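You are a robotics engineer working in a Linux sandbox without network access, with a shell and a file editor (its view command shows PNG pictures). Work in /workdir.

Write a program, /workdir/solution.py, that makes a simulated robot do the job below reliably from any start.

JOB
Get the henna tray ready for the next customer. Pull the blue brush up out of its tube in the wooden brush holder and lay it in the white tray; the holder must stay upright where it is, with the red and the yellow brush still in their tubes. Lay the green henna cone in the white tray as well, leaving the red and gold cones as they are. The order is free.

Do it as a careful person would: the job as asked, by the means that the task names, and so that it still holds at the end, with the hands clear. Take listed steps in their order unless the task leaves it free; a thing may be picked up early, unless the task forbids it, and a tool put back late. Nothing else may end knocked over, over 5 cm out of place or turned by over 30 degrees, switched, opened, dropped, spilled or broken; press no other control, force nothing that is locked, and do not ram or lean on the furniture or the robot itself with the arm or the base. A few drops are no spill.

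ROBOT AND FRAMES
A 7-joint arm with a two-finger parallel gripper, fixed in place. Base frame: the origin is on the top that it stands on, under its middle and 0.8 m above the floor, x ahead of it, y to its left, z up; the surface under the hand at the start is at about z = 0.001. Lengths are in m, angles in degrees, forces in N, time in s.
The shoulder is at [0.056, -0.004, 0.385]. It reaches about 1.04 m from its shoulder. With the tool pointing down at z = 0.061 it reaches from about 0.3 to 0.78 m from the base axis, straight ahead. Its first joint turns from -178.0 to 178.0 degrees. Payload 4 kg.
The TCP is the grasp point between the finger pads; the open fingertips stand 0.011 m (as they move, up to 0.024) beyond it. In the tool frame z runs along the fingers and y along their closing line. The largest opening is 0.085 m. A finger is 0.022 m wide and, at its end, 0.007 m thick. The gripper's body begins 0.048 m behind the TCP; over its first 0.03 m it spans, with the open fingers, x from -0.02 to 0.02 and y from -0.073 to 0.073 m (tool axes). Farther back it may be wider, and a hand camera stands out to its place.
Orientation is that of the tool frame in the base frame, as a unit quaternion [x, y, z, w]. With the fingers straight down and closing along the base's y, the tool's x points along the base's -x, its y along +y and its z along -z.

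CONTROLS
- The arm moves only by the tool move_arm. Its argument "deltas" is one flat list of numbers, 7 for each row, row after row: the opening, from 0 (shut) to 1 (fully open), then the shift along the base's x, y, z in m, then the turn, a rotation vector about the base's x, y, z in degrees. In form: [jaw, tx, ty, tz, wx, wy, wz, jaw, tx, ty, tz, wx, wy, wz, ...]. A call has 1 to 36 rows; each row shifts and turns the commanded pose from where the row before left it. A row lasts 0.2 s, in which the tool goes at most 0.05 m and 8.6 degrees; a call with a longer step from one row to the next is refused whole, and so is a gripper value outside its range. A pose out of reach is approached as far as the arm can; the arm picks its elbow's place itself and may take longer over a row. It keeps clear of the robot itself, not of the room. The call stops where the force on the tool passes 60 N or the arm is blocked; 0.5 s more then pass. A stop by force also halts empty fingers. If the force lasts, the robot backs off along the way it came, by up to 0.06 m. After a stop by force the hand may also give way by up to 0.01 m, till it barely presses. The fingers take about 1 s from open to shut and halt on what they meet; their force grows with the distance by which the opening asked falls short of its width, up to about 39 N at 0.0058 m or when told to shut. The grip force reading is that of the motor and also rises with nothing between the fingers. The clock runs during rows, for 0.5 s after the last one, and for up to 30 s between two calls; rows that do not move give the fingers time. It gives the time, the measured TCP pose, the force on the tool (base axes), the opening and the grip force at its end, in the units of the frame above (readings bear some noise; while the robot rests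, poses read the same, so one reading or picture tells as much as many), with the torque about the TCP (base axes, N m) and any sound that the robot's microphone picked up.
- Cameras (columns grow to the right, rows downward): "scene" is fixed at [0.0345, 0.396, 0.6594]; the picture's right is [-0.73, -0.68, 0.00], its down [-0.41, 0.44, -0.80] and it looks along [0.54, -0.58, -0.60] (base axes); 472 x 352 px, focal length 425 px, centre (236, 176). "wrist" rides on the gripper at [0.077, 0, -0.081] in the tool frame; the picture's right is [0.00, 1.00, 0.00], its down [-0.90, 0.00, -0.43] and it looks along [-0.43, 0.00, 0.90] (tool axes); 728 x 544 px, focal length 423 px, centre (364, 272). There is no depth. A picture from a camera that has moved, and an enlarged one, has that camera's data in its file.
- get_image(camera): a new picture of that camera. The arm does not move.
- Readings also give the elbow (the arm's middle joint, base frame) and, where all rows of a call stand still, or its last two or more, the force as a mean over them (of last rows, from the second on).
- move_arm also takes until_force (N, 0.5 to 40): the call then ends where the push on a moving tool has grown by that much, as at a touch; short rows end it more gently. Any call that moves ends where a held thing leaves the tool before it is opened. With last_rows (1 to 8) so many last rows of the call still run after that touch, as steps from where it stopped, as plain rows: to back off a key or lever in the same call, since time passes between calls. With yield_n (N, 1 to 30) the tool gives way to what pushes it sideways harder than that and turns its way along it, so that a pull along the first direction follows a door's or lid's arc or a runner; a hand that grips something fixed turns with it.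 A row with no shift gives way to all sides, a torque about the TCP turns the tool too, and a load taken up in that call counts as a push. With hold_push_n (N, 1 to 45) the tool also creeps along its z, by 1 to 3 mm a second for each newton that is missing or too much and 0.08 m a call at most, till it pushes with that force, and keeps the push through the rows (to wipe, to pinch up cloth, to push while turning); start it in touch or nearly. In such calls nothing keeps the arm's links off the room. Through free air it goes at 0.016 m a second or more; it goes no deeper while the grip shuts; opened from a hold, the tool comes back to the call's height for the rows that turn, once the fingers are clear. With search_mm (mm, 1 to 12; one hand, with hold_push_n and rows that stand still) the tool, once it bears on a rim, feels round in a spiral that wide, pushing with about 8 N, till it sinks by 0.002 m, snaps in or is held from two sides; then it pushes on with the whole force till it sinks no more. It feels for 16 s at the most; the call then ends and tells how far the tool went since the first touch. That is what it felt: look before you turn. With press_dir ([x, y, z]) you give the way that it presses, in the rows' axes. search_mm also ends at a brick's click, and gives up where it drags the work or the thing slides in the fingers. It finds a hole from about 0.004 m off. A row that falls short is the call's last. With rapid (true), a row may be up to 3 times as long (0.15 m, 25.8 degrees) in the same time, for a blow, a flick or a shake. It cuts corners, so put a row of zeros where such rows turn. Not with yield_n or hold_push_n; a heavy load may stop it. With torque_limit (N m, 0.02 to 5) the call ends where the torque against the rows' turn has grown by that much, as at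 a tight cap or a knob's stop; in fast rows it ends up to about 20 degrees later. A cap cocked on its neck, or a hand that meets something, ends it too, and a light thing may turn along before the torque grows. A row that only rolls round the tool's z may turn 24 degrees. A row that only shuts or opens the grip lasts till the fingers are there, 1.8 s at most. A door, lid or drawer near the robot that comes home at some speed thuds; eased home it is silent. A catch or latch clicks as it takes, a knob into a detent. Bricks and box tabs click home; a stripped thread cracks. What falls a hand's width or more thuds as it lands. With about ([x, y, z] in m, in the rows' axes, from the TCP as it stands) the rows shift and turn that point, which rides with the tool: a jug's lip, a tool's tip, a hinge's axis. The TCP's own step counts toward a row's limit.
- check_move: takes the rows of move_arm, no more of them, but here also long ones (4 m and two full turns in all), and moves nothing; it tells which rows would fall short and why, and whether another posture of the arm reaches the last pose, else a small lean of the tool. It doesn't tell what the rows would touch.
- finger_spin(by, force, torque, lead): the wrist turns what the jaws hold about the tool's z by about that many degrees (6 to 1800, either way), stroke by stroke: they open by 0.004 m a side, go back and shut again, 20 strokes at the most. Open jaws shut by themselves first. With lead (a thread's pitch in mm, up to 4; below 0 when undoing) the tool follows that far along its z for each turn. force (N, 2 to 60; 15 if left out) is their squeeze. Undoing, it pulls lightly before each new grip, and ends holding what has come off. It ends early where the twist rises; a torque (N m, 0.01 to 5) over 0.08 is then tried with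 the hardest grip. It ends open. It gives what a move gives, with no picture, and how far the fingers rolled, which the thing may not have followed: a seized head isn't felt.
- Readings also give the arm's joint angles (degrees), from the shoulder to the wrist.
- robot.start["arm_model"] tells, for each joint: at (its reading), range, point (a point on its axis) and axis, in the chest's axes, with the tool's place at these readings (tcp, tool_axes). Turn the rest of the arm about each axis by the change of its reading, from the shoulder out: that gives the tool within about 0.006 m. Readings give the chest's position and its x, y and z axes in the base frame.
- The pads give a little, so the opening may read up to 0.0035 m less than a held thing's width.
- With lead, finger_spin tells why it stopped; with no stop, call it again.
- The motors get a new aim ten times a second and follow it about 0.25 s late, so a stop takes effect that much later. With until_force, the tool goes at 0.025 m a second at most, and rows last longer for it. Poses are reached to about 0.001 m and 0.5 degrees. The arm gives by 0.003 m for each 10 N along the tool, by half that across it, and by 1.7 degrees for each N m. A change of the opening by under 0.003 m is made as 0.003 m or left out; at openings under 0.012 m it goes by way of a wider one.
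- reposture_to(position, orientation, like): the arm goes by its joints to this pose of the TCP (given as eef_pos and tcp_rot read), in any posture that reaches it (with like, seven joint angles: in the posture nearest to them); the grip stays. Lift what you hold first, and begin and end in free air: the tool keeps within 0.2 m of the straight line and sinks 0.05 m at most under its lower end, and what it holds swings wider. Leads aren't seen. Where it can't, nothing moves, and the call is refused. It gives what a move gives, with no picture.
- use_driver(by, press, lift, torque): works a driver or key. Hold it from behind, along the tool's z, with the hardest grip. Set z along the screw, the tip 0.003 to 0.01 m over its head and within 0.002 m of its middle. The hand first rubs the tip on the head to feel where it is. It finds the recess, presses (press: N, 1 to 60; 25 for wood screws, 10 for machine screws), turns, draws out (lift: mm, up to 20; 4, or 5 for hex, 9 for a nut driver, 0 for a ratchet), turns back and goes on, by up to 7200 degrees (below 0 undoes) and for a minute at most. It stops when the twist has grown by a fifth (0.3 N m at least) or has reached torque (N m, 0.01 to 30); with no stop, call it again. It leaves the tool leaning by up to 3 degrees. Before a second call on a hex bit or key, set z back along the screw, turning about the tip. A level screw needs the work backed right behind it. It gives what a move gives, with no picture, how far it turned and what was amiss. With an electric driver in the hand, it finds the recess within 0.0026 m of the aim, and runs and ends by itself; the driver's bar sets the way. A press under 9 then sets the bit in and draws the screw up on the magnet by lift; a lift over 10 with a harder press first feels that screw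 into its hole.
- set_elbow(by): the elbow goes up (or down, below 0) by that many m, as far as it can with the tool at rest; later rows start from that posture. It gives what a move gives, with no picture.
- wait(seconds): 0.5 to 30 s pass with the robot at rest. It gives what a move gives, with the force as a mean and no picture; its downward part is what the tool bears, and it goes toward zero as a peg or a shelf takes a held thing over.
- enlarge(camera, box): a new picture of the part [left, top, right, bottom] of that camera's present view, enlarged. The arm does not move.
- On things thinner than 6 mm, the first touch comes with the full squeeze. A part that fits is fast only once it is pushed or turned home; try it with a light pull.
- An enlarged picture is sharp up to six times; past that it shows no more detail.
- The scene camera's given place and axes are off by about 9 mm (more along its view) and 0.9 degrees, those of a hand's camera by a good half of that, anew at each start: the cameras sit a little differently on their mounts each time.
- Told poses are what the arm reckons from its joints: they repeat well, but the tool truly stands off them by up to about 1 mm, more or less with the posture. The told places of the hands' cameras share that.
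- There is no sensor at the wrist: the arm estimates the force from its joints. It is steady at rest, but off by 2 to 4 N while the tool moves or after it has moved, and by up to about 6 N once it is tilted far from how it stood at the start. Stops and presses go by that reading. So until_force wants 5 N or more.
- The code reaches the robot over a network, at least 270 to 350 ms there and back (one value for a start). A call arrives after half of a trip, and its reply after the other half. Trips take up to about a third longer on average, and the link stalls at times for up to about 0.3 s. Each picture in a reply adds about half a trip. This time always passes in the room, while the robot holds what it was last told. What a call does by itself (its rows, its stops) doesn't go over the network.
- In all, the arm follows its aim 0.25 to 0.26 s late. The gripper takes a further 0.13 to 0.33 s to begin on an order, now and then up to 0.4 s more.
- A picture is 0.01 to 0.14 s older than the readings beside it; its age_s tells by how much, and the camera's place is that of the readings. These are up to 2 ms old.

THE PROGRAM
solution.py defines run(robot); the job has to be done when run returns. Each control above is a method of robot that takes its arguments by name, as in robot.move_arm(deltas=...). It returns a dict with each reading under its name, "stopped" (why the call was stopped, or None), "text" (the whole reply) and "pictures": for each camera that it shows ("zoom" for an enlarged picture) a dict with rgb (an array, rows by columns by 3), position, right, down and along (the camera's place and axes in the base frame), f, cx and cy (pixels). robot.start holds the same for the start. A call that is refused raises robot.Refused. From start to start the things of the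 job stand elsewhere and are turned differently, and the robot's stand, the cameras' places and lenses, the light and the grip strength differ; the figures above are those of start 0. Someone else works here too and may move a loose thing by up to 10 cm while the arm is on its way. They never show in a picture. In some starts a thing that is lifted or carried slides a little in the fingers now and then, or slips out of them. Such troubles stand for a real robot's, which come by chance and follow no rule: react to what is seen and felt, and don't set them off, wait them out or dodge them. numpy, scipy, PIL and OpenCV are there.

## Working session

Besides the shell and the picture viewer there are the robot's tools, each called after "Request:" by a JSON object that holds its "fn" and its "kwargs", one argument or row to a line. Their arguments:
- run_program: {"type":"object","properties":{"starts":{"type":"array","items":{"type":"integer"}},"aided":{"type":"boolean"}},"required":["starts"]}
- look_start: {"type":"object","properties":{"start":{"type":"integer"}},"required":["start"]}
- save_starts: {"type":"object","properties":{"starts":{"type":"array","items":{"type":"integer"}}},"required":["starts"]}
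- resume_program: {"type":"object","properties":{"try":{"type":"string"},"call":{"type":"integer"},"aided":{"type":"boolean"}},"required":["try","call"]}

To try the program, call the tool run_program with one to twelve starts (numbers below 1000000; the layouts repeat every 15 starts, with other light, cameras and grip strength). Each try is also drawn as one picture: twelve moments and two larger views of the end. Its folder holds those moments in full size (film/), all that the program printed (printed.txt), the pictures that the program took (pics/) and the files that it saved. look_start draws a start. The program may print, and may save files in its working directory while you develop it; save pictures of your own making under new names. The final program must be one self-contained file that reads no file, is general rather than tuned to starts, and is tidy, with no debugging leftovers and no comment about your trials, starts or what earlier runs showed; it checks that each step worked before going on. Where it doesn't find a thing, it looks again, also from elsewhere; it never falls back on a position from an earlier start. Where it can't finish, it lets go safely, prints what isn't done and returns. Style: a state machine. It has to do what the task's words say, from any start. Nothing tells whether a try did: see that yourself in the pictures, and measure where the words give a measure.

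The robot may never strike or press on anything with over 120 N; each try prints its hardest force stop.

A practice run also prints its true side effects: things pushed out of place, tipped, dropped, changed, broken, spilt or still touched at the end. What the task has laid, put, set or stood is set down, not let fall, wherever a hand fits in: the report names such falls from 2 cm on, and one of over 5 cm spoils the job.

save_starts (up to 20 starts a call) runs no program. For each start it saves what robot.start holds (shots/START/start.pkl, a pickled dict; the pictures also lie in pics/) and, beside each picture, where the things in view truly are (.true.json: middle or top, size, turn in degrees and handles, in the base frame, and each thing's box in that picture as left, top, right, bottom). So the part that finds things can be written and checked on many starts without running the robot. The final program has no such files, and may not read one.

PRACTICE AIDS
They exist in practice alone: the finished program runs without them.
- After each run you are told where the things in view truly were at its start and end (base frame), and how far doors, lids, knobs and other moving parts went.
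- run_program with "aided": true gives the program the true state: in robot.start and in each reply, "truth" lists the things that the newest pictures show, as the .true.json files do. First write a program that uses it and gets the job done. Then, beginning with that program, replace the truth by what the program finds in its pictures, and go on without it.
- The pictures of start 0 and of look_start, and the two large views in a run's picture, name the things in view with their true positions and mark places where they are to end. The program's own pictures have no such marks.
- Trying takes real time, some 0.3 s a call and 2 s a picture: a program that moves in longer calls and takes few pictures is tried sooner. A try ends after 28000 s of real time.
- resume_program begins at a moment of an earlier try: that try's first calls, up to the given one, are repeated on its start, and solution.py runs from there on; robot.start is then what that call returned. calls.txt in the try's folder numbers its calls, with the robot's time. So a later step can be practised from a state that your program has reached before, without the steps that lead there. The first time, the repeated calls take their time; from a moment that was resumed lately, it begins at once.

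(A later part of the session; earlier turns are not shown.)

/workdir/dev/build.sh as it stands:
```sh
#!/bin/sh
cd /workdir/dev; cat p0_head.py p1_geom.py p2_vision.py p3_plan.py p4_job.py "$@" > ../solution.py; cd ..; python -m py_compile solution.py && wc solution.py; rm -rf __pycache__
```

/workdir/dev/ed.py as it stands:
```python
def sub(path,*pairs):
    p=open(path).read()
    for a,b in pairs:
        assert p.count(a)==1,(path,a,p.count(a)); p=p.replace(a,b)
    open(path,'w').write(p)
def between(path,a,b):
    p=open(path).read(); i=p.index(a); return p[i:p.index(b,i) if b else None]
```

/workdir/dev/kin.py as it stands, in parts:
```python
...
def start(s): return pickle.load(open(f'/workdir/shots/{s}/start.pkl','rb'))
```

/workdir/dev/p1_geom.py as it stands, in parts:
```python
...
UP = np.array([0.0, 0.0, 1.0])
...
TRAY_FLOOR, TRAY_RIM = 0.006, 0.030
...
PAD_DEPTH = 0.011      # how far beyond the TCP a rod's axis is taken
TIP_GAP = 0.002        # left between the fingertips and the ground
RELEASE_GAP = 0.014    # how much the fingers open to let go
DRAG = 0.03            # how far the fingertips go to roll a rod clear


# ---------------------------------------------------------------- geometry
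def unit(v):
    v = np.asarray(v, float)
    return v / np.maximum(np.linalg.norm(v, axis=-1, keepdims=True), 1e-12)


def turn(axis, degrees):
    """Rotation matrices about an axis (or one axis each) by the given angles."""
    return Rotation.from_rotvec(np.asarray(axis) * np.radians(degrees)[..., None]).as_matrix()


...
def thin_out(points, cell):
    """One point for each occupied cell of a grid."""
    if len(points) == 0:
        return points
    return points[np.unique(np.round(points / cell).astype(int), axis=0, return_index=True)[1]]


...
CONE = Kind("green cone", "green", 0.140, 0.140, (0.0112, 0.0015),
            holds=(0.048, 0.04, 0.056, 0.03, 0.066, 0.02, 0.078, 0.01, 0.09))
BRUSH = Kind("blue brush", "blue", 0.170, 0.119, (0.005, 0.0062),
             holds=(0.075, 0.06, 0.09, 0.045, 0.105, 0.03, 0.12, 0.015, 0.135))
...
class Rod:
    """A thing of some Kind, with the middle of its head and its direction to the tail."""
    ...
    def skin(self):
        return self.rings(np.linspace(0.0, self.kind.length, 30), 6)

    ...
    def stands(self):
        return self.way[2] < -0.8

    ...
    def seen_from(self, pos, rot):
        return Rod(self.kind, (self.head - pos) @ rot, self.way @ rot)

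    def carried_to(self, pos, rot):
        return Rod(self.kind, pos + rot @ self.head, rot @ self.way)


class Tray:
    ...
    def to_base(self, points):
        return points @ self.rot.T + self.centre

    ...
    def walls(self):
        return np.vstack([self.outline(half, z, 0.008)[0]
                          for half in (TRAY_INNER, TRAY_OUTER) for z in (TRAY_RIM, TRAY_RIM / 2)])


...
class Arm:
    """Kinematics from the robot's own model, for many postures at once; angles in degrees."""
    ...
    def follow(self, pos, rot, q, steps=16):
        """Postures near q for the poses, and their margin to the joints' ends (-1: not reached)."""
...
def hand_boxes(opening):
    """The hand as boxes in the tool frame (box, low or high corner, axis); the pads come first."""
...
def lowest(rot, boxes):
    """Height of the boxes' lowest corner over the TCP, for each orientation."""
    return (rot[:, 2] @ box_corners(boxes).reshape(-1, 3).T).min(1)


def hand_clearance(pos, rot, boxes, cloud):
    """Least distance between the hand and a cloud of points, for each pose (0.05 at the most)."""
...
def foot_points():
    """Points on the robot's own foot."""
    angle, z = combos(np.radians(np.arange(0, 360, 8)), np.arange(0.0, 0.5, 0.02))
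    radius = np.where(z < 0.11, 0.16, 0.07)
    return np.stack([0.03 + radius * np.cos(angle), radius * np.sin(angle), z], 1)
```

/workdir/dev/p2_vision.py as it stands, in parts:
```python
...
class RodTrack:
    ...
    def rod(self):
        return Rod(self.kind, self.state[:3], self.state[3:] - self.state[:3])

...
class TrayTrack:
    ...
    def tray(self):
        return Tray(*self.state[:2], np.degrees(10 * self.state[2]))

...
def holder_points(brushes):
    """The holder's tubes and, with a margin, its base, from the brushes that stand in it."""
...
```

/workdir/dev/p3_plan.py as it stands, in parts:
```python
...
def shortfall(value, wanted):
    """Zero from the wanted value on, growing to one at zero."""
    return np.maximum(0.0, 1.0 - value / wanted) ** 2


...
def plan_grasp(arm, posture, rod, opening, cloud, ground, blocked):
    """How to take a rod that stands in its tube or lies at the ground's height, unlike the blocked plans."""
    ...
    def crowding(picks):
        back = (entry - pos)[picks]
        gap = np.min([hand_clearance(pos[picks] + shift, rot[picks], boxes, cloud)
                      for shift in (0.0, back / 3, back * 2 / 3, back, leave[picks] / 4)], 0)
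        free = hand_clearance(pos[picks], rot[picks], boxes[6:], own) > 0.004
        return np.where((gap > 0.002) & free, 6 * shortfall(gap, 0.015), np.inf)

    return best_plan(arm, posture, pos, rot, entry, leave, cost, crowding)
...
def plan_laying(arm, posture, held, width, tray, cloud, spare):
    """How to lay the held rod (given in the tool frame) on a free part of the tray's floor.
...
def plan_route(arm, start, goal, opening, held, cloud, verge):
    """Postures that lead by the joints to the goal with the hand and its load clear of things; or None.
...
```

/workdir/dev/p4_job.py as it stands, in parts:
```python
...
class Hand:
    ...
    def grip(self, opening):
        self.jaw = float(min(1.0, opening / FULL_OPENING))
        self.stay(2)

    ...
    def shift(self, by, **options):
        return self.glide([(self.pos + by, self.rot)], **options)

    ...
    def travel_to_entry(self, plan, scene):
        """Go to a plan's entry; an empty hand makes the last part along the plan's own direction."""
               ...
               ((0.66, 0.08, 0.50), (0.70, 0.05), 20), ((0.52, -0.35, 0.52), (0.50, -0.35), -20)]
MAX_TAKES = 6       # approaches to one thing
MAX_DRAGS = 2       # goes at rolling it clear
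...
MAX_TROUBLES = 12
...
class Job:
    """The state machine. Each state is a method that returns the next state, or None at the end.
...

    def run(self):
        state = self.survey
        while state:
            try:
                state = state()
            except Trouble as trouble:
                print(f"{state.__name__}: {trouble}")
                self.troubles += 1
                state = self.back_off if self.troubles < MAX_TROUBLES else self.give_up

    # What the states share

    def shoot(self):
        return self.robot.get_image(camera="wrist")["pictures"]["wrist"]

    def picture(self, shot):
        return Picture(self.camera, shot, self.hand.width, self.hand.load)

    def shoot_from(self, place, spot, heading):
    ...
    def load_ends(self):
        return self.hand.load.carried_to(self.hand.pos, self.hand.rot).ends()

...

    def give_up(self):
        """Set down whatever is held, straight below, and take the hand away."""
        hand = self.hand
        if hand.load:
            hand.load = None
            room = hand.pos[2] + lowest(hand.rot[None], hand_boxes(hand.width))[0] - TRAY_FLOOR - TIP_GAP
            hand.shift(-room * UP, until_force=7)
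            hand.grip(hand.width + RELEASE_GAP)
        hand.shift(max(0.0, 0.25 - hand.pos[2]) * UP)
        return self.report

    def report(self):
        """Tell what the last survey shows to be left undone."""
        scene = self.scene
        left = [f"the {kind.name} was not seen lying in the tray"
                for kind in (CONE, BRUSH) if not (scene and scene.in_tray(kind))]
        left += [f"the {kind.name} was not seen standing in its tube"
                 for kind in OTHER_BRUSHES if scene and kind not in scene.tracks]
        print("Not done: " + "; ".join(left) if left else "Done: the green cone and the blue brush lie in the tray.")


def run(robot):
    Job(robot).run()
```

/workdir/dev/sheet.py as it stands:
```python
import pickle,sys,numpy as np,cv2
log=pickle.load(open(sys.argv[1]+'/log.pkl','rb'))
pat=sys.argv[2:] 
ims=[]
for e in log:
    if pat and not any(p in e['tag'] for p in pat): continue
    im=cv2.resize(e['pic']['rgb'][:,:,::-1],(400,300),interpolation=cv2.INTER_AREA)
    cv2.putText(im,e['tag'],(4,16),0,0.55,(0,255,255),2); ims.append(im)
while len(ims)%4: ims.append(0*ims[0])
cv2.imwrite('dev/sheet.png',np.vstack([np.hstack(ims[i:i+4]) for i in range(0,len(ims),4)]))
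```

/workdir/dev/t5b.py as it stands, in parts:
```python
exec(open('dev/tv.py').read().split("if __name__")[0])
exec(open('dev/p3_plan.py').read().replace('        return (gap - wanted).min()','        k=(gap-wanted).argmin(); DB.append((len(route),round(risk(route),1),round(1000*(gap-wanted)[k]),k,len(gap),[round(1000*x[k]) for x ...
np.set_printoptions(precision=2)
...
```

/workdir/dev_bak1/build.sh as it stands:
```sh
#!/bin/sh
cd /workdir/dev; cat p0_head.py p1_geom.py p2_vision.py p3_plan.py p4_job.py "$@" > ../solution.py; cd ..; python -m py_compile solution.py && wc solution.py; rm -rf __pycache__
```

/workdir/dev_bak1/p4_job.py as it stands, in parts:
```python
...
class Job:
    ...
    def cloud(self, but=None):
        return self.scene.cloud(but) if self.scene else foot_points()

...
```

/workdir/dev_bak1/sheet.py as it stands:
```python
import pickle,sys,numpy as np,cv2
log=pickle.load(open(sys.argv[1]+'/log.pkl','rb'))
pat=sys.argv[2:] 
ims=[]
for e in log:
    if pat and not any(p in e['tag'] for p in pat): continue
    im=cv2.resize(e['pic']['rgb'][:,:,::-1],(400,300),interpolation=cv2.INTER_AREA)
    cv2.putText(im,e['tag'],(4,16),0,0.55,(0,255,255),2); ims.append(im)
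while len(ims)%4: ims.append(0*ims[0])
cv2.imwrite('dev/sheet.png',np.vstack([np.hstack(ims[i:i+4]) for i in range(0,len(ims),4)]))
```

View /workdir/runs/016_start10/film.png

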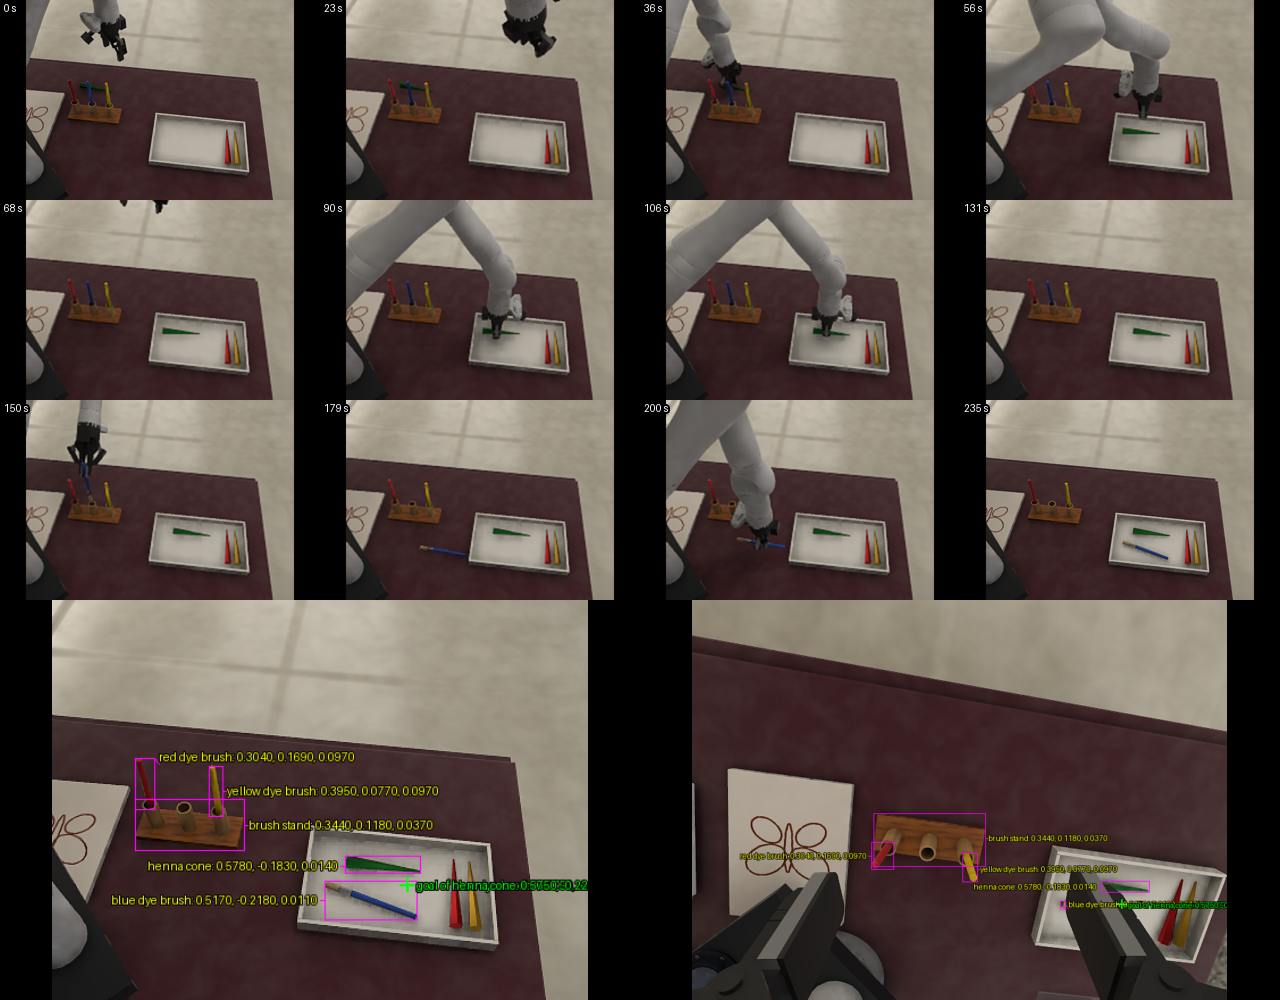

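```bash
cd /workdir; for s in 10 14; do echo == $s; cut -c1-175 runs/016_start$s/dev.txt | grep -v "pic\|cpu\|red b\|yellow b" | awk '/STATE lift/{n++} n>=1' | grep -v "0.46[3-6].\]\|0.48..\]" | tail -n 62; done
```

```text
== 10
  tray [  0.5757  -0.2258 135.1892] mount [ 0.0011  0.0026  0.0016  0.0002 -0.0039  0.0077]
   green cone [ 0.5321 -0.1316  0.0172  0.6311 -0.2301  0.0076]
   blue brush [0.3572 0.1292 0.1809 0.3423 0.1134 0.0123]
STATE choose
  plan [0.3594 0.1312 0.143 ] cost 1.40 z [-0.556  -0.5638 -0.6107] 0.0344
STATE approach
   repo t 134.2 [0.4317, 0.2051, 0.2223] F [0.0, 0.7, -1.1] w 0.034 0.0 [ 38  66   8  52   4 114  14] None []
   move t 136.1 [0.3976, 0.1701, 0.1858] F [-0.9, 2.2, -1.0] w 0.034 0.0 [ 38  63   8  67   5 101  13] None []
   move t 139.3 [0.3767, 0.1501, 0.1625] F [-1.3, 0.8, -0.2] w 0.034 0.1 [37 62  7 75  5 94 12] None []
   move t 142.4 [0.3598, 0.1327, 0.1432] F [-1.0, 1.7, -1.2] w 0.034 0.1 [37 62  7 81  5 88 12] None []
STATE grasp
   move t 145.1 [0.3599, 0.1327, 0.1433] F [-1.3, 1.4, -0.7] w 0.0112 24.7 [37 62  7 81  5 89 12] None []
  load s 0.045 ang 44.8 [0.357  0.1302 0.1811 0.3414 0.1146 0.0125]
STATE lift
   move t 149.7 [0.3628, 0.1357, 0.2316] F [-0.5, 1.4, -1.9] w 0.0112 24.7 [37 53  7 80  6 98 13] None []
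  load s 0.047 ang 52.8 [0.3555 0.1288 0.2718 0.3567 0.1299 0.1018]
STATE carry
   repo t 153.6 [0.3358, 0.0291, 0.2514] F [-1.3, 0.3, -0.7] w 0.0112 24.9 [28 44  7 97 14 88 17] None []
   repo t 156.4 [0.3562, -0.0475, 0.2319] F [-1.8, 0.8, -1.8] w 0.0112 25.1 [ 8 43 -3 98 20 82 52] None []
   repo t 158.6 [0.3812, -0.0773, 0.2087] F [-1.0, 0.7, -0.6] w 0.0 19.9 [-2 46 -7 94 20 81 71] the held thing left the tool; the commanded pose is now the measured one []
  TROUBLE the blue brush slipped out of the fingers
  plan [ 0.5568 -0.2404  0.034 ] cost 1.26 z [-0.2604  0.2598 -0.9299] 0.0344
STATE back_off
   move t 160.5 [0.3806, -0.0769, 0.2594] F [0.6, 0.9, -0.6] w 0.0 20.1 [-2 41 -7 92 20 87 72] None []
STATE survey
  tray [  0.5757  -0.2257 135.1732] mount [ 0.0011  0.0026  0.0016  0.0002 -0.0039  0.0077]
   green cone [ 0.5324 -0.1317  0.0173  0.6312 -0.2304  0.0076]
   blue brush [ 0.3984 -0.1465  0.0053  0.2858 -0.0191  0.0066]
STATE choose
  plan [ 0.3488 -0.0903  0.026 ] cost 1.18 z [-0.  0. -1.] 0.0344
STATE approach
   repo t 184.3 [0.3489, -0.0905, 0.1757] F [-0.3, 0.4, -1.2] w 0.0349 0.1 [-48  30 -40 130  39  32 109] None []
   move t 186.0 [0.3483, -0.0899, 0.1163] F [-0.2, 0.0, -0.4] w 0.0349 0.0 [-37  38 -26 133  52  20  97] None []
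   move t 189.6 [0.3496, -0.0914, 0.0665] F [-0.6, 0.1, -1.0] w 0.0349 0.1 [-22  44  -6 134  64   5  86] None []
   move t 193.1 [0.349, -0.0896, 0.026] F [-1.1, -0.3, -0.6] w 0.0349 0.0 [ -9  52  12 134  61 -10  87] None []
STATE grasp
   move t 196.0 [0.3491, -0.0897, 0.0262] F [-0.5, -0.1, -1.0] w 0.0116 24.4 [-10  51  10 133  62  -8  86] None []
  load s 0.076 ang 90.4 [ 0.3989 -0.1469  0.0056  0.2863 -0.0196  0.0074]
STATE lift
   move t 199.5 [0.3489, -0.0901, 0.0857] F [-1.1, -0.4, -0.7] w 0.0116 24.8 [-30  42 -17 133  60  13  89] None []
  load s 0.076 ang 90.4 [ 0.3987 -0.1473  0.0651  0.2861 -0.02    0.0669]
STATE carry
   repo t 203.0 [0.3926, -0.1233, 0.1031] F [-1.3, 1.3, -1.3] w 0.0116 24.6 [-35  41 -23 125  52  22  97] None []
   repo t 204.5 [0.4369, -0.1574, 0.1139] F [-1.8, 0.0, -1.1] w 0.0116 24.8 [-37  43 -25 115  44  30 105] None []
   repo t 206.2 [0.4797, -0.1921, 0.1166] F [-0.9, 0.7, -1.6] w 0.0116 24.8 [-40  47 -27 104  38  38 112] None []
   repo t 207.8 [0.5234, -0.227, 0.1118] F [-1.4, -0.3, -1.6] w 0.0116 24.8 [-44  53 -30  91  34  45 119] None []
   move t 208.9 [0.5233, -0.2268, 0.1119] F [-1.2, -0.3, -1.7] w 0.0116 24.5 [-44  53 -30  91  34  45 119] None []
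  plan [ 0.5235 -0.2271  0.0316] cost 0.26 z [-0.0001  0.0002 -1.    ] 0.0344
  load s 0.076 ang 90.4 [ 0.5613 -0.2925  0.0917  0.4752 -0.146   0.0926]
STATE lower
   move t 215.1 [0.5237, -0.2276, 0.032] F [-1.2, -1.0, -1.2] w 0.0116 25.0 [-41  61 -25  91  38  37 116] None []
  load s 0.076 ang 90.4 [ 0.5611 -0.2937  0.0118  0.4763 -0.1463  0.0127]
STATE release
   move t 217.7 [0.5236, -0.2275, 0.0318] F [-1.2, -1.1, -1.1] w 0.0252 0.0 [-41  61 -25  91  38  37 116] None []
   move t 220.0 [0.5238, -0.227, 0.1023] F [-1.5, -1.4, -1.5] w 0.0252 0.1 [-43  54 -29  91  35  44 118] None []
STATE survey
  tray [  0.5757  -0.2258 135.21  ] mount [ 0.0011  0.0026  0.0016  0.0002 -0.0039  0.0077]
   green cone [ 0.5322 -0.1317  0.0172  0.6312 -0.2302  0.0076]
   blue brush [ 0.5593 -0.2906  0.011   0.4744 -0.1434  0.0123]
STATE choose
  plan [ 0.5235 -0.2271  0.0316] cost 0.26 z [-0.0001  0.0002 -1.    ] 0.0344
STATE report
== 14
  plan [0.2633 0.2924 0.1461] cost 1.85 z [-0.3966  0.1651 -0.903 ] 0.0344
STATE approach
   repo t 90.4 [0.3147, 0.2708, 0.2637] F [1.6, 0.9, -0.5] w 0.0347 0.0 [ 25  29  -7 103 -19  64 -60] None []
   move t 92.3 [0.2911, 0.2811, 0.2086] F [0.8, 1.1, 0.5] w 0.0347 0.0 [ 27  34  -8 109 -21  54 -59] None []
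   move t 95.5 [0.2746, 0.2893, 0.174] F [1.9, 0.8, 0.9] w 0.0347 0.0 [ 28  37  -9 112 -22  47 -58] None []
   move t 98.6 [0.2611, 0.2938, 0.1465] F [1.4, 0.2, 0.8] w 0.0347 0.1 [ 30  40 -10 114 -24  41 -57] None []
STATE grasp
   move t 101.7 [0.2614, 0.2939, 0.1466] F [1.2, 0.1, 0.8] w 0.0109 42.8 [ 30  40 -10 114 -24  41 -57] None []
  load s 0.045 ang 24.6 [0.2599 0.3008 0.1808 0.2482 0.2842 0.012 ]
STATE lift
   move t 106.2 [0.2652, 0.2974, 0.2351] F [2.2, 0.9, -1.1] w 0.0109 42.6 [ 30  30  -9 110 -22  56 -63] None []
  load s 0.047 ang 24.6 [0.2638 0.3044 0.2713 0.2522 0.2882 0.1025]
STATE carry
   repo t 110.6 [0.2428, 0.1888, 0.2552] F [2.0, 0.6, -0.7] w 0.0109 42.8 [ 19  20  -6 122 -20  58 -51] None []
   repo t 112.5 [0.3, 0.1006, 0.2442] F [1.1, 1.8, -0.8] w 0.0109 42.9 [  9  23   5 119 -18  61 -68] None []
   repo t 114.9 [0.3821, 0.0344, 0.2219] F [1.7, 1.8, -0.2] w 0.0109 43.4 [  8  32  14 107 -17  65 -93] None []
   repo t 117.4 [0.4836, -0.0308, 0.1939] F [1.5, 0.6, -0.9] w 0.0 34.9 [   9   47   25   85  -18   75 -119] the held thing left the tool; the commanded pose is now the measur
  TROUBLE the blue brush slipped out of the fingers
  plan [ 0.6172 -0.1108  0.0341] cost 3.67 z [-0.4253 -0.0894 -0.9006] 0.0344
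STATE back_off
   move t 119.3 [0.4835, -0.0314, 0.2443] F [1.2, -0.3, -1.2] w 0.0 34.7 [   9   43   26   82  -16   82 -120] None []
STATE survey
   repo t 127.7 [0.569, -0.1947, 0.466] F [0.2, 0.2, -2.0] w 0.0 34.7 [-39  20 -17  76  -6  66  26] None []
   repo t 132.8 [0.5168, 0.0132, 0.48] F [1.7, -0.7, -1.3] w 0.0851 0.0 [-20  12 -17  82  -8  75  39] None []
  tray [  0.6195  -0.1346 176.9992] mount [-0.0017  0.0055  0.0023  0.0003  0.0035 -0.0045]
   green cone [ 0.6626 -0.1777  0.0168  0.5235 -0.1656  0.0072]
   blue brush [ 0.5571  0.0422  0.0059  0.4025 -0.0284  0.007 ]
STATE choose
  plan [0.5026 0.0173 0.026 ] cost 1.07 z [-0. -0. -1.] 0.0344
STATE approach
   repo t 145.5 [0.5028, 0.0172, 0.176] F [-0.2, -0.2, -0.6] w 0.0344 0.1 [-13  38 -22 105  20  41   5] None []
   move t 147.4 [0.5024, 0.0176, 0.1165] F [2.2, 0.6, 0.0] w 0.0344 0.0 [-10  44 -18 106  23  33   2] None []
   move t 151.3 [0.5012, 0.0163, 0.0662] F [0.9, -0.1, 0.4] w 0.0344 0.0 [ -7  50 -14 107  25  26   0] None []
   move t 154.7 [0.5025, 0.0174, 0.0254] F [0.2, 0.0, 0.6] w 0.0344 0.1 [ -6  55 -11 107  26  20  -2] None []
STATE grasp
   move t 157.7 [0.5026, 0.0173, 0.0258] F [0.1, -0.2, 0.9] w 0.0112 42.9 [ -6  55 -11 107  26  20  -2] None []
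  load s 0.059 ang -90.6 [ 0.5563  0.0418  0.0059  0.4018 -0.0291  0.0071]
STATE lift
   move t 161.1 [0.5025, 0.0166, 0.0861] F [0.3, 0.2, -2.7] w 0.0112 42.8 [ -8  47 -15 107  24  28   1] None []
  load s 0.058 ang -84.6 [ 0.5559  0.041   0.0726  0.4022 -0.0295  0.0555]
STATE carry
   repo t 164.3 [0.4915, -0.0109, 0.1007] F [0.9, 1.1, -0.9] w 0.0112 43.0 [-11  44 -14 111  22  26  -1] None []
   repo t 165.6 [0.5102, -0.0369, 0.1085] F [1.5, 0.2, -1.4] w 0.0112 42.8 [-14  44 -14 107  20  28  -2] None []
   repo t 167.0 [0.5487, -0.0645, 0.1135] F [-0.4, 0.5, -1.5] w 0.0112 42.7 [-16  46 -13 100  17  32  -3] None []
   repo t 168.7 [0.6163, -0.0982, 0.1123] F [0.4, 0.4, -2.0] w 0.0112 42.9 [-19  52 -15  86  18  40  -6] None []
   move t 169.8 [0.6169, -0.098, 0.1126] F [0.2, 0.7, -2.1] w 0.0112 43.5 [-19  52 -15  85  18  41  -6] None []
  plan [ 0.6161 -0.0982  0.0324] cost 0.14 z [ 0.0737 -0.0032 -0.9973] 0.0344
  load s 0.056 ang -82.6 [ 0.674  -0.101   0.1046  0.5077 -0.0925  0.0704]
STATE lower
   move t 175.9 [0.6149, -0.098, 0.034] F [1.1, 0.6, 2.5] w 0.0112 42.8 [-17  60 -12  86  19  32  -8] None []
  load s 0.057 ang -92.6 [ 0.6731 -0.1015  0.0162  0.5034 -0.0918  0.0118]
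STATE release
   move t 178.4 [0.615, -0.0979, 0.0328] F [1.7, -0.3, -0.2] w 0.0248 0.0 [-17  60 -12  86  19  32  -8] None []
   move t 180.4 [0.6149, -0.0976, 0.1039] F [0.0, 0.8, -2.3] w 0.0248 0.1 [-18  53 -14  86  17  39  -6] None []
STATE survey
   repo t 188.1 [0.5166, 0.0135, 0.48] F [0.9, -1.2, -0.6] w 0.0851 0.1 [-20  12 -18  82  -8  75  39] None []
  tray [  0.6198  -0.1346 177.0479] mount [-0.0017  0.0055  0.0023  0.0003  0.0035 -0.0045]
   green cone [ 0.663  -0.1778  0.0167  0.5239 -0.1657  0.0072]
   blue brush [ 0.674  -0.103   0.0115  0.5044 -0.0916  0.0124]
STATE choose
  plan [ 0.6161 -0.0982  0.0324] cost 0.14 z [ 0.0737 -0.0032 -0.9973] 0.0344
STATE report
```

```bash
cd /workdir; cp -r dev dev_bak2 2>/dev/null; python - <<'EOF'
exec(open('dev/ed.py').read())
P='dev/p4_job.py'
sub(P,
(between(P,"    def run(self):","    # What the states share"),
'''    def run(self):
        state = self.survey
        while state:
            try:
                state = state()
            except (Trouble, self.robot.Refused, ValueError) as trouble:
                print(f"{state.__name__}: {trouble}")
                self.troubles += 1
                if self.troubles < MAX_TROUBLES:
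                    state = self.back_off
                else:
                    state = self.give_up if self.troubles < MAX_TROUBLES + 3 else self.report

'''),
(between(P,"    def give_up(self):","    def report(self):"),
'''    def give_up(self):
        """Set down whatever is held, in the tray if it is over it, else on free cloth; take the hand away."""
        hand, scene = self.hand, self.scene
        self.troubles = max(self.troubles, MAX_TROUBLES)
        if hand.load:
            if self.troubles == MAX_TROUBLES and scene.tray.room(self.load_ends()).min() < 0:
                cloth = Tray(*SPARE_PLACE)
                plan = plan_laying(hand.arm, hand.posture, hand.load, hand.width, cloth, scene.cloud(), False)
                if plan:
                    hand.travel_to_entry(plan, scene)
            hand.load = None
            room = hand.pos[2] + lowest(hand.rot[None], hand_boxes(hand.width))[0] - TRAY_FLOOR - TIP_GAP
            hand.shift(-room * UP, step=0.005, until_force=7)
            hand.grip(hand.width + RELEASE_GAP)
        hand.shift(max(0.0, 0.25 - hand.pos[2]) * UP)
        return self.report

'''),
("MAX_TAKES = 6 ","SPARE_PLACE = (0.47, -0.03, 90)    # where to look for room for a thing that cannot go in the tray\nMAX_TAKES = 6 "))
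EOF
cat > dev/x_force.py <<'EOF'

# forced rare paths: a first brush grasp at the very end with a short lift, then give up on the next carry
_sg = standing_grasps; _n = [0]
def standing_grasps(rod):
    pos, rot, entry, leave, cost = _sg(rod)
    _n[0] += 1
    if _n[0] <= 2:
        return pos - 0.034 * rod.way, rot, entry - 0.034 * rod.way, leave * 0.5, cost + 100 * (np.abs((pos + PAD_DEPTH * rot[:, :, 2] - rod.head) @ rod.way - 0.045) > 0.002)
    return pos, rot, entry, leave, cost
MAX_CARRIES = 0
EOF
dev/build.sh p5_dev.py x_force.py; cat runs/016_start3/calls.txt | sed -n 22,40p; grep -n STATE runs/016_start3/dev.txt | head -12
```

```text
 1480  8890 73181 solution.py
22 49.7 s reposture_to
23 50.7 s move_arm
24 51.0 s get_image
25 56.6 s move_arm
26 56.9 s get_image
27 58.9 s move_arm
28 60.9 s move_arm
29 67.5 s reposture_to
30 69.4 s move_arm
31 69.7 s get_image
32 71.8 s reposture_to
33 72.1 s get_image
34 74.7 s reposture_to
35 75.0 s get_image
36 83.2 s move_arm
37 86.6 s reposture_to
38 88.2 s move_arm
39 88.5 s get_image
40 91.2 s move_arm
1:STATE survey
15:STATE choose
18:STATE approach
28:STATE grasp
32:STATE lift
37:STATE carry
47:STATE lower
52:STATE release
56:STATE survey
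70:STATE choose
73:STATE approach
83:STATE grasp
```

Request:
{"fn": "resume_program", "kwargs": {
  "try": "016_start3",
  "call": 30,
  "aided": true
}}

```text
start 3: the program ran to its end; ended at 159 s after 44 calls; force stops 0; side effects: none; picture: runs/017_start3/film.png
truly, at the start (base frame, m): blue dye brush middle [0.34, 0.185, 0.097], turned -45.0 degrees; henna cone tray top [0.663, -0.095, 0.006], turned 78.0 degrees; henna cone middle [0.488, 0.166, 0.01], turned 65.0 degrees; red dye brush middle [0.294, 0.231, 0.097], turned -45.0 degrees; yellow dye brush middle [0.386, 0.139, 0.097], turned -45.0 degrees; brush stand middle [0.335, 0.18, 0.037], turned -45.0 degrees; henna cone middle [0.643, -0.196, 0.016], turned 77.0 degrees; henna cone middle [0.636, -0.227, 0.016], turned 79.0 degrees; henna cone tray middle [0.663, -0.095, 0.015], turned 78.0 degrees; price stand middle [0.342, -0.308, 0.05], turned 135.0 degrees
truly, at the end (base frame, m): blue dye brush middle [0.493, -0.049, 0.005], turned -16.0 degrees; henna cone tray top [0.663, -0.095, 0.006], turned 78.0 degrees; henna cone middle [0.633, -0.056, 0.016], turned -11.0 degrees; red dye brush middle [0.294, 0.231, 0.097], turned -45.0 degrees; yellow dye brush middle [0.386, 0.139, 0.097], turned -45.0 degrees; brush stand middle [0.335, 0.18, 0.037], turned -45.0 degrees; henna cone middle [0.643, -0.196, 0.016], turned 77.0 degrees; henna cone middle [0.636, -0.227, 0.016], turned 79.0 degrees; henna cone tray middle [0.663, -0.095, 0.015], turned 78.0 degrees; price stand middle [0.342, -0.308, 0.05], turned 135.0 degrees
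approach: the blue brush does not show where it was seen before
Not done: the blue brush was not seen lying in the tray
```

```bash
cd /workdir; cut -c1-175 runs/017_start3/dev.txt | grep -v "cpu\|red b\|yellow b"; python dev/sheet.py runs/017_start3 approach lift
```

```text
STATE survey
   move t 70.9 [0.5683, -0.1945, 0.4659] F [-0.8, 0.2, -1.7] w 0.0853 0.1 [-38  20 -15  76  -7  67  26] None []
   repo t 72.0 [0.5683, -0.1945, 0.4659] F [-0.8, 0.2, -1.7] w 0.0853 0.0 [-38  20 -15  76  -7  67  26] None []
  pic 0 ['pictures', 'stopped', 'taken', 'text', 'truth']
   repo t 74.3 [0.5162, 0.0133, 0.4805] F [-1.4, 0.3, -0.3] w 0.0853 0.1 [-20  12 -17  82  -8  75  39] None []
  pic 1 
   repo t 77.2 [0.4512, 0.2108, 0.4632] F [-0.3, 0.0, -1.3] w 0.0853 0.1 [ 11  10 -18  87   0  71  27] None []
  pic 2 
  tray [ 0.6633 -0.0948 77.9721] mount [-0.0027 -0.0015  0.0024 -0.0035  0.0003 -0.0064]
   green cone [ 0.6473  0.0108  0.0174  0.6193 -0.126   0.0074]
   blue brush [0.3481 0.1925 0.1812 0.3342 0.1763 0.0126]
STATE choose
  plan [0.3423 0.1977 0.1779] cost 0.49 z [ 0.4442 -0.565  -0.6953] 0.0344
STATE approach
   move t 83.9 [0.4515, 0.2104, 0.4635] F [-0.2, -0.1, -1.3] w 0.034 0.1 [ 11  10 -18  87   0  71  28] None []
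   repo t 87.6 [0.2841, 0.2713, 0.2684] F [-1.0, -0.7, 0.3] w 0.034 0.1 [ 72  37 -11 103  38  80  35] None []
   move t 89.4 [0.3113, 0.2369, 0.226] F [-1.7, 0.7, 0.2] w 0.034 0.0 [ 68  40  -9 110  43  71  33] None []
  pic 3 
   move t 92.3 [0.3292, 0.2152, 0.1996] F [-1.8, 0.8, 0.7] w 0.034 0.1 [ 66  42  -7 113  46  66  30] None []
  pic 4 
   move t 95.1 [0.3427, 0.1979, 0.1783] F [-2.5, 1.8, 0.8] w 0.034 0.1 [ 65  44  -6 116  50  61  28] None []
  pic 5 
  TROUBLE the blue brush does not show where it was seen before
STATE back_off
   move t 97.7 [0.311, 0.2376, 0.2274] F [-1.0, -1.1, -0.5] w 0.034 0.0 [ 68  40  -9 110  43  72  32] None []
STATE survey
   repo t 101.2 [0.4519, 0.2108, 0.4642] F [-0.1, 0.6, -0.8] w 0.034 0.2 [ 16   9 -12  87  -2  71  29] None []
   move t 103.2 [0.4514, 0.2111, 0.4637] F [-2.0, -0.9, -0.5] w 0.0853 0.0 [ 16   9 -12  87  -2  71  29] None []
  pic 6 
   repo t 106.3 [0.5164, 0.0126, 0.4805] F [-0.4, 1.0, 1.1] w 0.0853 0.0 [-19  12 -16  82  -8  75  40] None []
  pic 7 
   repo t 109.3 [0.568, -0.1938, 0.4664] F [-0.5, 0.1, 0.0] w 0.0853 0.1 [-40  20 -17  76  -6  66  25] None []
  pic 8 
  tray [ 0.663  -0.0947 78.0978] mount [-0.0027 -0.0015  0.0024 -0.0035  0.0003 -0.0064]
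   green cone [ 0.6468  0.0109  0.0174  0.6192 -0.126   0.0074]
   blue brush [0.3477 0.1918 0.1813 0.3338 0.1755 0.0126]
STATE choose
  plan [0.3497 0.1933 0.1441] cost 1.48 z [-0.5119 -0.5259 -0.6793] 0.0344
STATE approach
   move t 117.6 [0.5684, -0.195, 0.4664] F [-0.2, -0.3, 0.1] w 0.0347 0.0 [-40  20 -17  76  -6  67  25] None []
   repo t 122.2 [0.4162, 0.2614, 0.2322] F [0.9, -0.3, -1.4] w 0.0347 0.0 [ 41  64   5  50   2 113   8] None []
   move t 123.8 [0.3851, 0.2304, 0.1917] F [0.3, -0.2, 0.2] w 0.0347 0.1 [ 41  61   5  65   2 101   7] None []
  pic 9 
   move t 126.8 [0.3664, 0.2112, 0.1653] F [0.1, 0.0, -0.7] w 0.0347 0.0 [41 61  4 72  2 94  7] None []
  pic 10 
   move t 129.6 [0.3487, 0.1946, 0.1449] F [2.1, -0.2, 0.5] w 0.0347 0.1 [41 60  4 79  3 88  7] None []
  pic 11 
STATE grasp
   move t 132.5 [0.3491, 0.1943, 0.1446] F [1.8, 0.0, 0.3] w 0.0112 24.7 [41 60  4 79  3 88  7] None []
  load s 0.045 ang 39.8 [0.348  0.1929 0.1813 0.3333 0.177  0.0127]
STATE lift
   move t 136.9 [0.3526, 0.1982, 0.2312] F [0.2, -0.3, -0.7] w 0.0112 24.8 [41 52  4 77  3 98  7] None []
  pic 12 
  load s 0.043 ang 39.8 [0.3513 0.1966 0.266  0.3367 0.1807 0.0973]
STATE carry
  plan [0.3497 0.1933 0.1441] cost 1.48 z [-0.5119 -0.5259 -0.6793] 0.0344
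  load s 0.043 ang 39.8 [0.3513 0.1966 0.266  0.3367 0.1807 0.0973]
STATE give_up
   repo t 141.2 [0.3418, 0.0886, 0.2514] F [1.6, -0.1, -0.5] w 0.0112 24.9 [32 44  4 93 10 89 13] None []
   repo t 143.5 [0.3874, 0.036, 0.2402] F [0.6, -0.3, -0.9] w 0.0112 24.8 [ 9 43 -5 89  8 86 40] None []
   repo t 145.8 [0.4241, -0.0143, 0.2045] F [0.0, -1.1, -1.1] w 0.0112 24.6 [-14  46 -14  88   3  78  65] None []
   repo t 147.9 [0.4541, -0.0574, 0.1586] F [-0.8, -0.3, -1.3] w 0.0112 24.9 [-37  50 -25  93  -1  62  88] None []
   repo t 150.2 [0.4811, -0.0915, 0.1137] F [-0.9, 0.2, -1.3] w 0.0112 25.1 [-61  60 -42 104   4  36 104] None []
   move t 151.1 [0.4815, -0.0925, 0.1135] F [-1.5, -0.8, -0.2] w 0.0112 24.7 [-61  60 -42 104   4  36 104] None []
   move t 155.1 [0.4804, -0.0921, 0.0341] F [-1.5, -0.4, 0.2] w 0.0112 24.8 [-59  69 -38 102   8  29 106] None []
   move t 156.7 [0.4809, -0.0928, 0.0338] F [-0.8, -0.7, -0.9] w 0.0255 0.1 [-59  69 -38 102   8  29 106] None []
   move t 159.3 [0.4804, -0.0927, 0.2506] F [0.1, -1.0, -0.8] w 0.0255 0.0 [-66  45 -50 101  -1  52  99] None []
STATE report
```

View /workdir/dev/sheet.png

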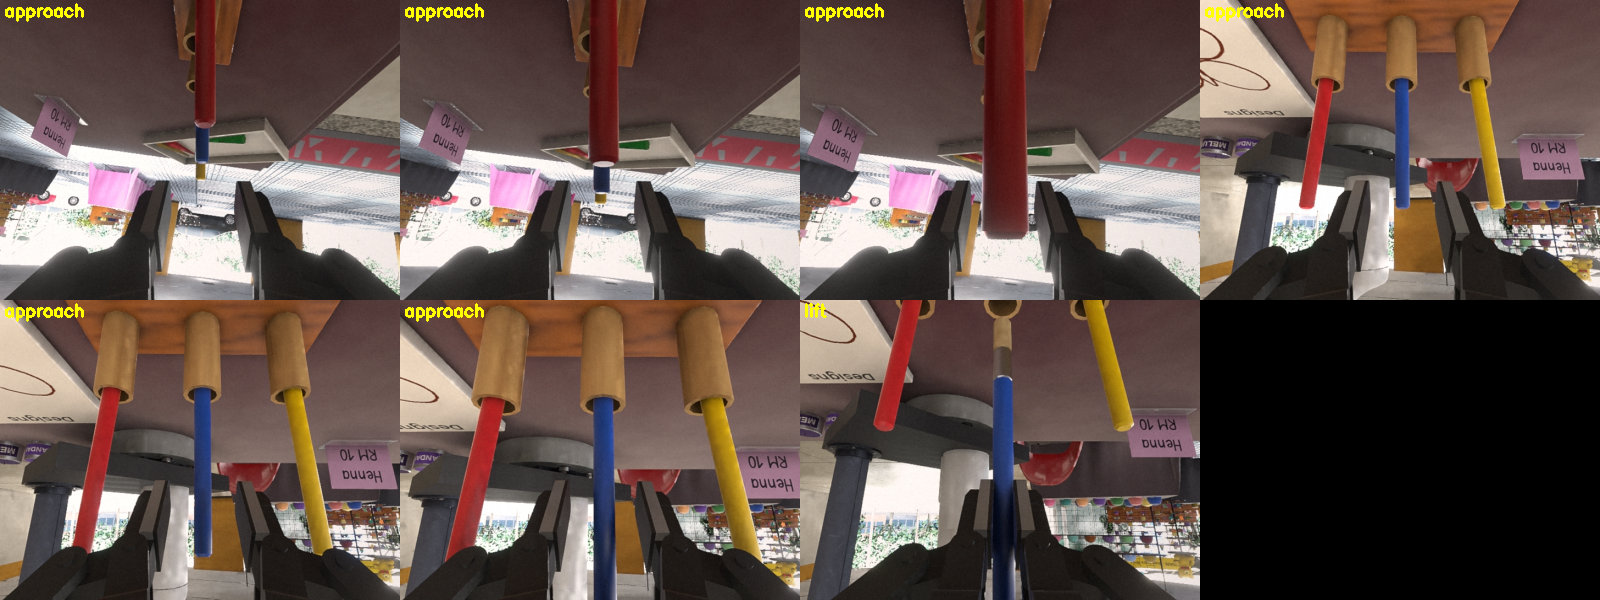

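```bash
cd /workdir; python - <<'EOF'
exec(open('dev/ed.py').read())
sub('dev/p3_plan.py',
("""        return np.where((gap > 0.002) & free, 6 * shortfall(gap, 0.015), np.inf)
""","""        hidden = rod.stands() * shortfall(hand_clearance(pos[picks], rot[picks], SIGHT, cloud), 0.012)
        return np.where((gap > 0.002) & free, 6 * shortfall(gap, 0.015) + hidden, np.inf)
"""))
sub('dev/p1_geom.py',("DRAG = 0.03            # how far the fingertips go to roll a rod clear\n",
"DRAG = 0.03            # how far the fingertips go to roll a rod clear\nSIGHT = np.array([[(0.03, -0.002, -0.08), (0.09, 0.002, 0.0)]])    # a box between camera and pads (tool frame)\n"))
EOF
cat > dev/mc2.py <<'EOF'
import sys,time,json,pickle
for f in ('p1_geom','p2_vision','p3_plan','truthworld'): exec(open(f'dev/{f}.py').read())
from multiprocessing import Pool
Q0=np.array([12,10,-16,87,-1,71,28.])
def one(s):
    rng=np.random.default_rng(s)
    arm=Arm(pickle.load(open(f'shots/{s%15}/start.pkl','rb')))
    while True:
        h=np.array([rng.uniform(.22,.52),rng.uniform(.08,.33),0]); hy=-45+rng.uniform(-10,10)
        tray=Tray(rng.uniform(.53,.83),rng.uniform(-.3,-.03),rng.uniform(0,360))
        if tray.room(h)<-0.14 and np.hypot(*h[:2])>0.33: break
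    R=turn(UP,hy); way=-(R[:,1]*np.sin(np.radians(7))+UP*np.cos(np.radians(7)))
    B=[Rod(BRUSH,h+k*0.065*R[:,0]+0.097*UP-0.085*way,way) for k in (0,-1,1)]
    cones=[Rod(CONE,tray.to_base(np.array([u,0.07,0.016])),-tray.rot[:,1]) for u in (-0.104,-0.135)]
    cl=thin_out(np.vstack([holder_points(B),B[1].skin(),B[2].skin(),foot_points(),tray.walls()]+[c.skin() for c in cones]),0.005)
    cone=Rod(CONE,(0.45,0,0.0112),(1,0,-0.069)); gc=plan_grasp(arm,Q0,cone,0.044,foot_points(),0.0,[])
    lc=plan_laying(arm,gc.posture,cone.seen_from(gc.pos,gc.rot),0.019,tray,cl,True)
    out=[s,*h[:2],*tray.pose,lc.cost if lc else 99]
    if lc:
        c=cone.seen_from(gc.pos,gc.rot).carried_to(lc.pos,lc.rot); cl=np.vstack([cl,c.skin()])
    gs=[(g.cost+e,g) for o,e in ((0.0344,0),(0.0244,1.5)) for g in [plan_grasp(arm,Q0,B[0],o,cl,0.008,[])] if g]
    if not gs: return out+[99,0,0,99,0]
    c,g=min(gs,key=lambda x:x[0]); held=B[0].seen_from(g.pos,g.rot)
    l=plan_laying(arm,g.posture,held,0.011,tray,cl,False)
    az=np.degrees(np.arccos(abs(unit(g.rot[:2,2])@R[:2,0])))
    r=0
    if l:
        q=arm.follow((g.pos+g.leave)[None],g.rot[None],g.posture[None])[0][0]
        r=plan_route(arm,q,l.posture,0.011,held,cl,np.zeros((0,3))); r=len(r) if r is not None else -1
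    return out+[c,az,np.degrees(np.arccos(held.way[2])),l.cost if l else 99,r]
with Pool(2) as p: R=np.array(p.map(one,range(int(sys.argv[1]))))
np.set_printoptions(precision=2,suppress=True,linewidth=150,threshold=100000)
print('s hx hy tx ty yaw conelay grasp az slant lay route'); print(R[:12]); print('bad'); print(R[(R[:,6]>6)|(R[:,7]>5)|(R[:,10]>8)|(R[:,11]<0)])
print(np.percentile(R[:,[6,7,8,9,10]],(5,50,95),axis=0))
EOF
export OMP_NUM_THREADS=1 OPENBLAS_NUM_THREADS=1; time python dev/mc2.py 150
```

```text
s hx hy tx ty yaw conelay grasp az slant lay route
[[  0.     0.4    0.26   0.81  -0.08   0.99   1.51   1.77  28.79  25.     2.75   5.  ]
 [  1.     0.37   0.32   0.81  -0.22 152.4    0.59   1.82   0.44  25.     2.92   5.  ]
 [  2.     0.3    0.15   0.56  -0.14 262.28   0.26   0.96  88.7   50.     1.01   5.  ]
 [  3.     0.36   0.12   0.56  -0.19 186.03   0.39   1.38  87.29  45.     1.39   5.  ]
 [  4.     0.35   0.28   0.64  -0.04 334.45   0.2    1.82  29.96  25.     3.43   5.  ]
 [  5.     0.46   0.28   0.62  -0.29 138.01   0.18   1.78  28.3   25.     3.73   5.  ]
 [  6.     0.38   0.17   0.64  -0.03 227.79   0.29   1.76  87.57  35.     1.74   5.  ]
 [  7.     0.41   0.3    0.6   -0.22 314.48   0.2    1.85   1.92  25.     3.37   5.  ]
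 [  8.     0.32   0.33   0.77  -0.07 140.79   0.25   1.87   3.58  25.     2.42   2.  ]
 [  9.     0.48   0.15   0.76  -0.11 329.54   0.51   1.74  29.84  25.     2.83   5.  ]
 [ 10.     0.51   0.13   0.57  -0.16  48.93   0.36   1.47  80.64  60.     0.9    5.  ]
 [ 11.     0.42   0.15   0.77  -0.12 184.46   0.57   1.77  28.26  25.     3.24   5.  ]]
bad
[]
[[ 0.16  1.13  0.43 25.    1.15]
 [ 0.36  1.79 29.7  25.    2.  ]
 [ 1.53  1.87 89.24 45.    3.79]]
real	5m40.956s
user	11m10.191s
sys	0m2.532s
```

```bash
cd /workdir; cat > dev/x_force.py <<'EOF'

# forced rare path: the first brush grasp is at the very end, with a short lift
_sg = standing_grasps; _n = [0]; _grasp = Job.grasp
def standing_grasps(rod):
    pos, rot, entry, leave, cost = _sg(rod)
    if _n[0] == 0:
        return pos - 0.034 * rod.way, rot, entry - 0.034 * rod.way, leave * 0.5, cost + 100 * (np.abs((pos + PAD_DEPTH * rot[:, :, 2] - rod.head) @ rod.way - 0.045) > 0.002)
    return pos, rot, entry, leave, cost
def grasp(self):
    _n[0] += 1
    return _grasp(self)
Job.grasp = grasp
EOF
dev/build.sh p5_dev.py x_force.py
```

```text
 1484  8919 73441 solution.py
```

Request:
{"fn": "resume_program", "kwargs": {
  "try": "016_start3",
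  "call": 30,
  "aided": true
}}

```text
start 3: the program ran to its end; ended at 187 s after 58 calls; force stops 0; side effects: none; picture: runs/018_start3/film.png
truly, at the start (base frame, m): blue dye brush middle [0.34, 0.185, 0.097], turned -45.0 degrees; henna cone tray top [0.663, -0.095, 0.006], turned 78.0 degrees; henna cone middle [0.488, 0.166, 0.01], turned 65.0 degrees; red dye brush middle [0.294, 0.231, 0.097], turned -45.0 degrees; yellow dye brush middle [0.386, 0.139, 0.097], turned -45.0 degrees; brush stand middle [0.335, 0.18, 0.037], turned -45.0 degrees; henna cone middle [0.643, -0.196, 0.016], turned 77.0 degrees; henna cone middle [0.636, -0.227, 0.016], turned 79.0 degrees; henna cone tray middle [0.663, -0.095, 0.015], turned 78.0 degrees; price stand middle [0.342, -0.308, 0.05], turned 135.0 degrees
truly, at the end (base frame, m): blue dye brush middle [0.693, -0.07, 0.011], turned -12.0 degrees; henna cone tray top [0.663, -0.095, 0.006], turned 78.0 degrees; henna cone middle [0.633, -0.056, 0.016], turned -11.0 degrees; red dye brush middle [0.294, 0.231, 0.097], turned -45.0 degrees; yellow dye brush middle [0.386, 0.139, 0.097], turned -45.0 degrees; brush stand middle [0.335, 0.18, 0.037], turned -45.0 degrees
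put_back: the blue brush has slid to its end
Done: the green cone and the blue brush lie in the tray.
```

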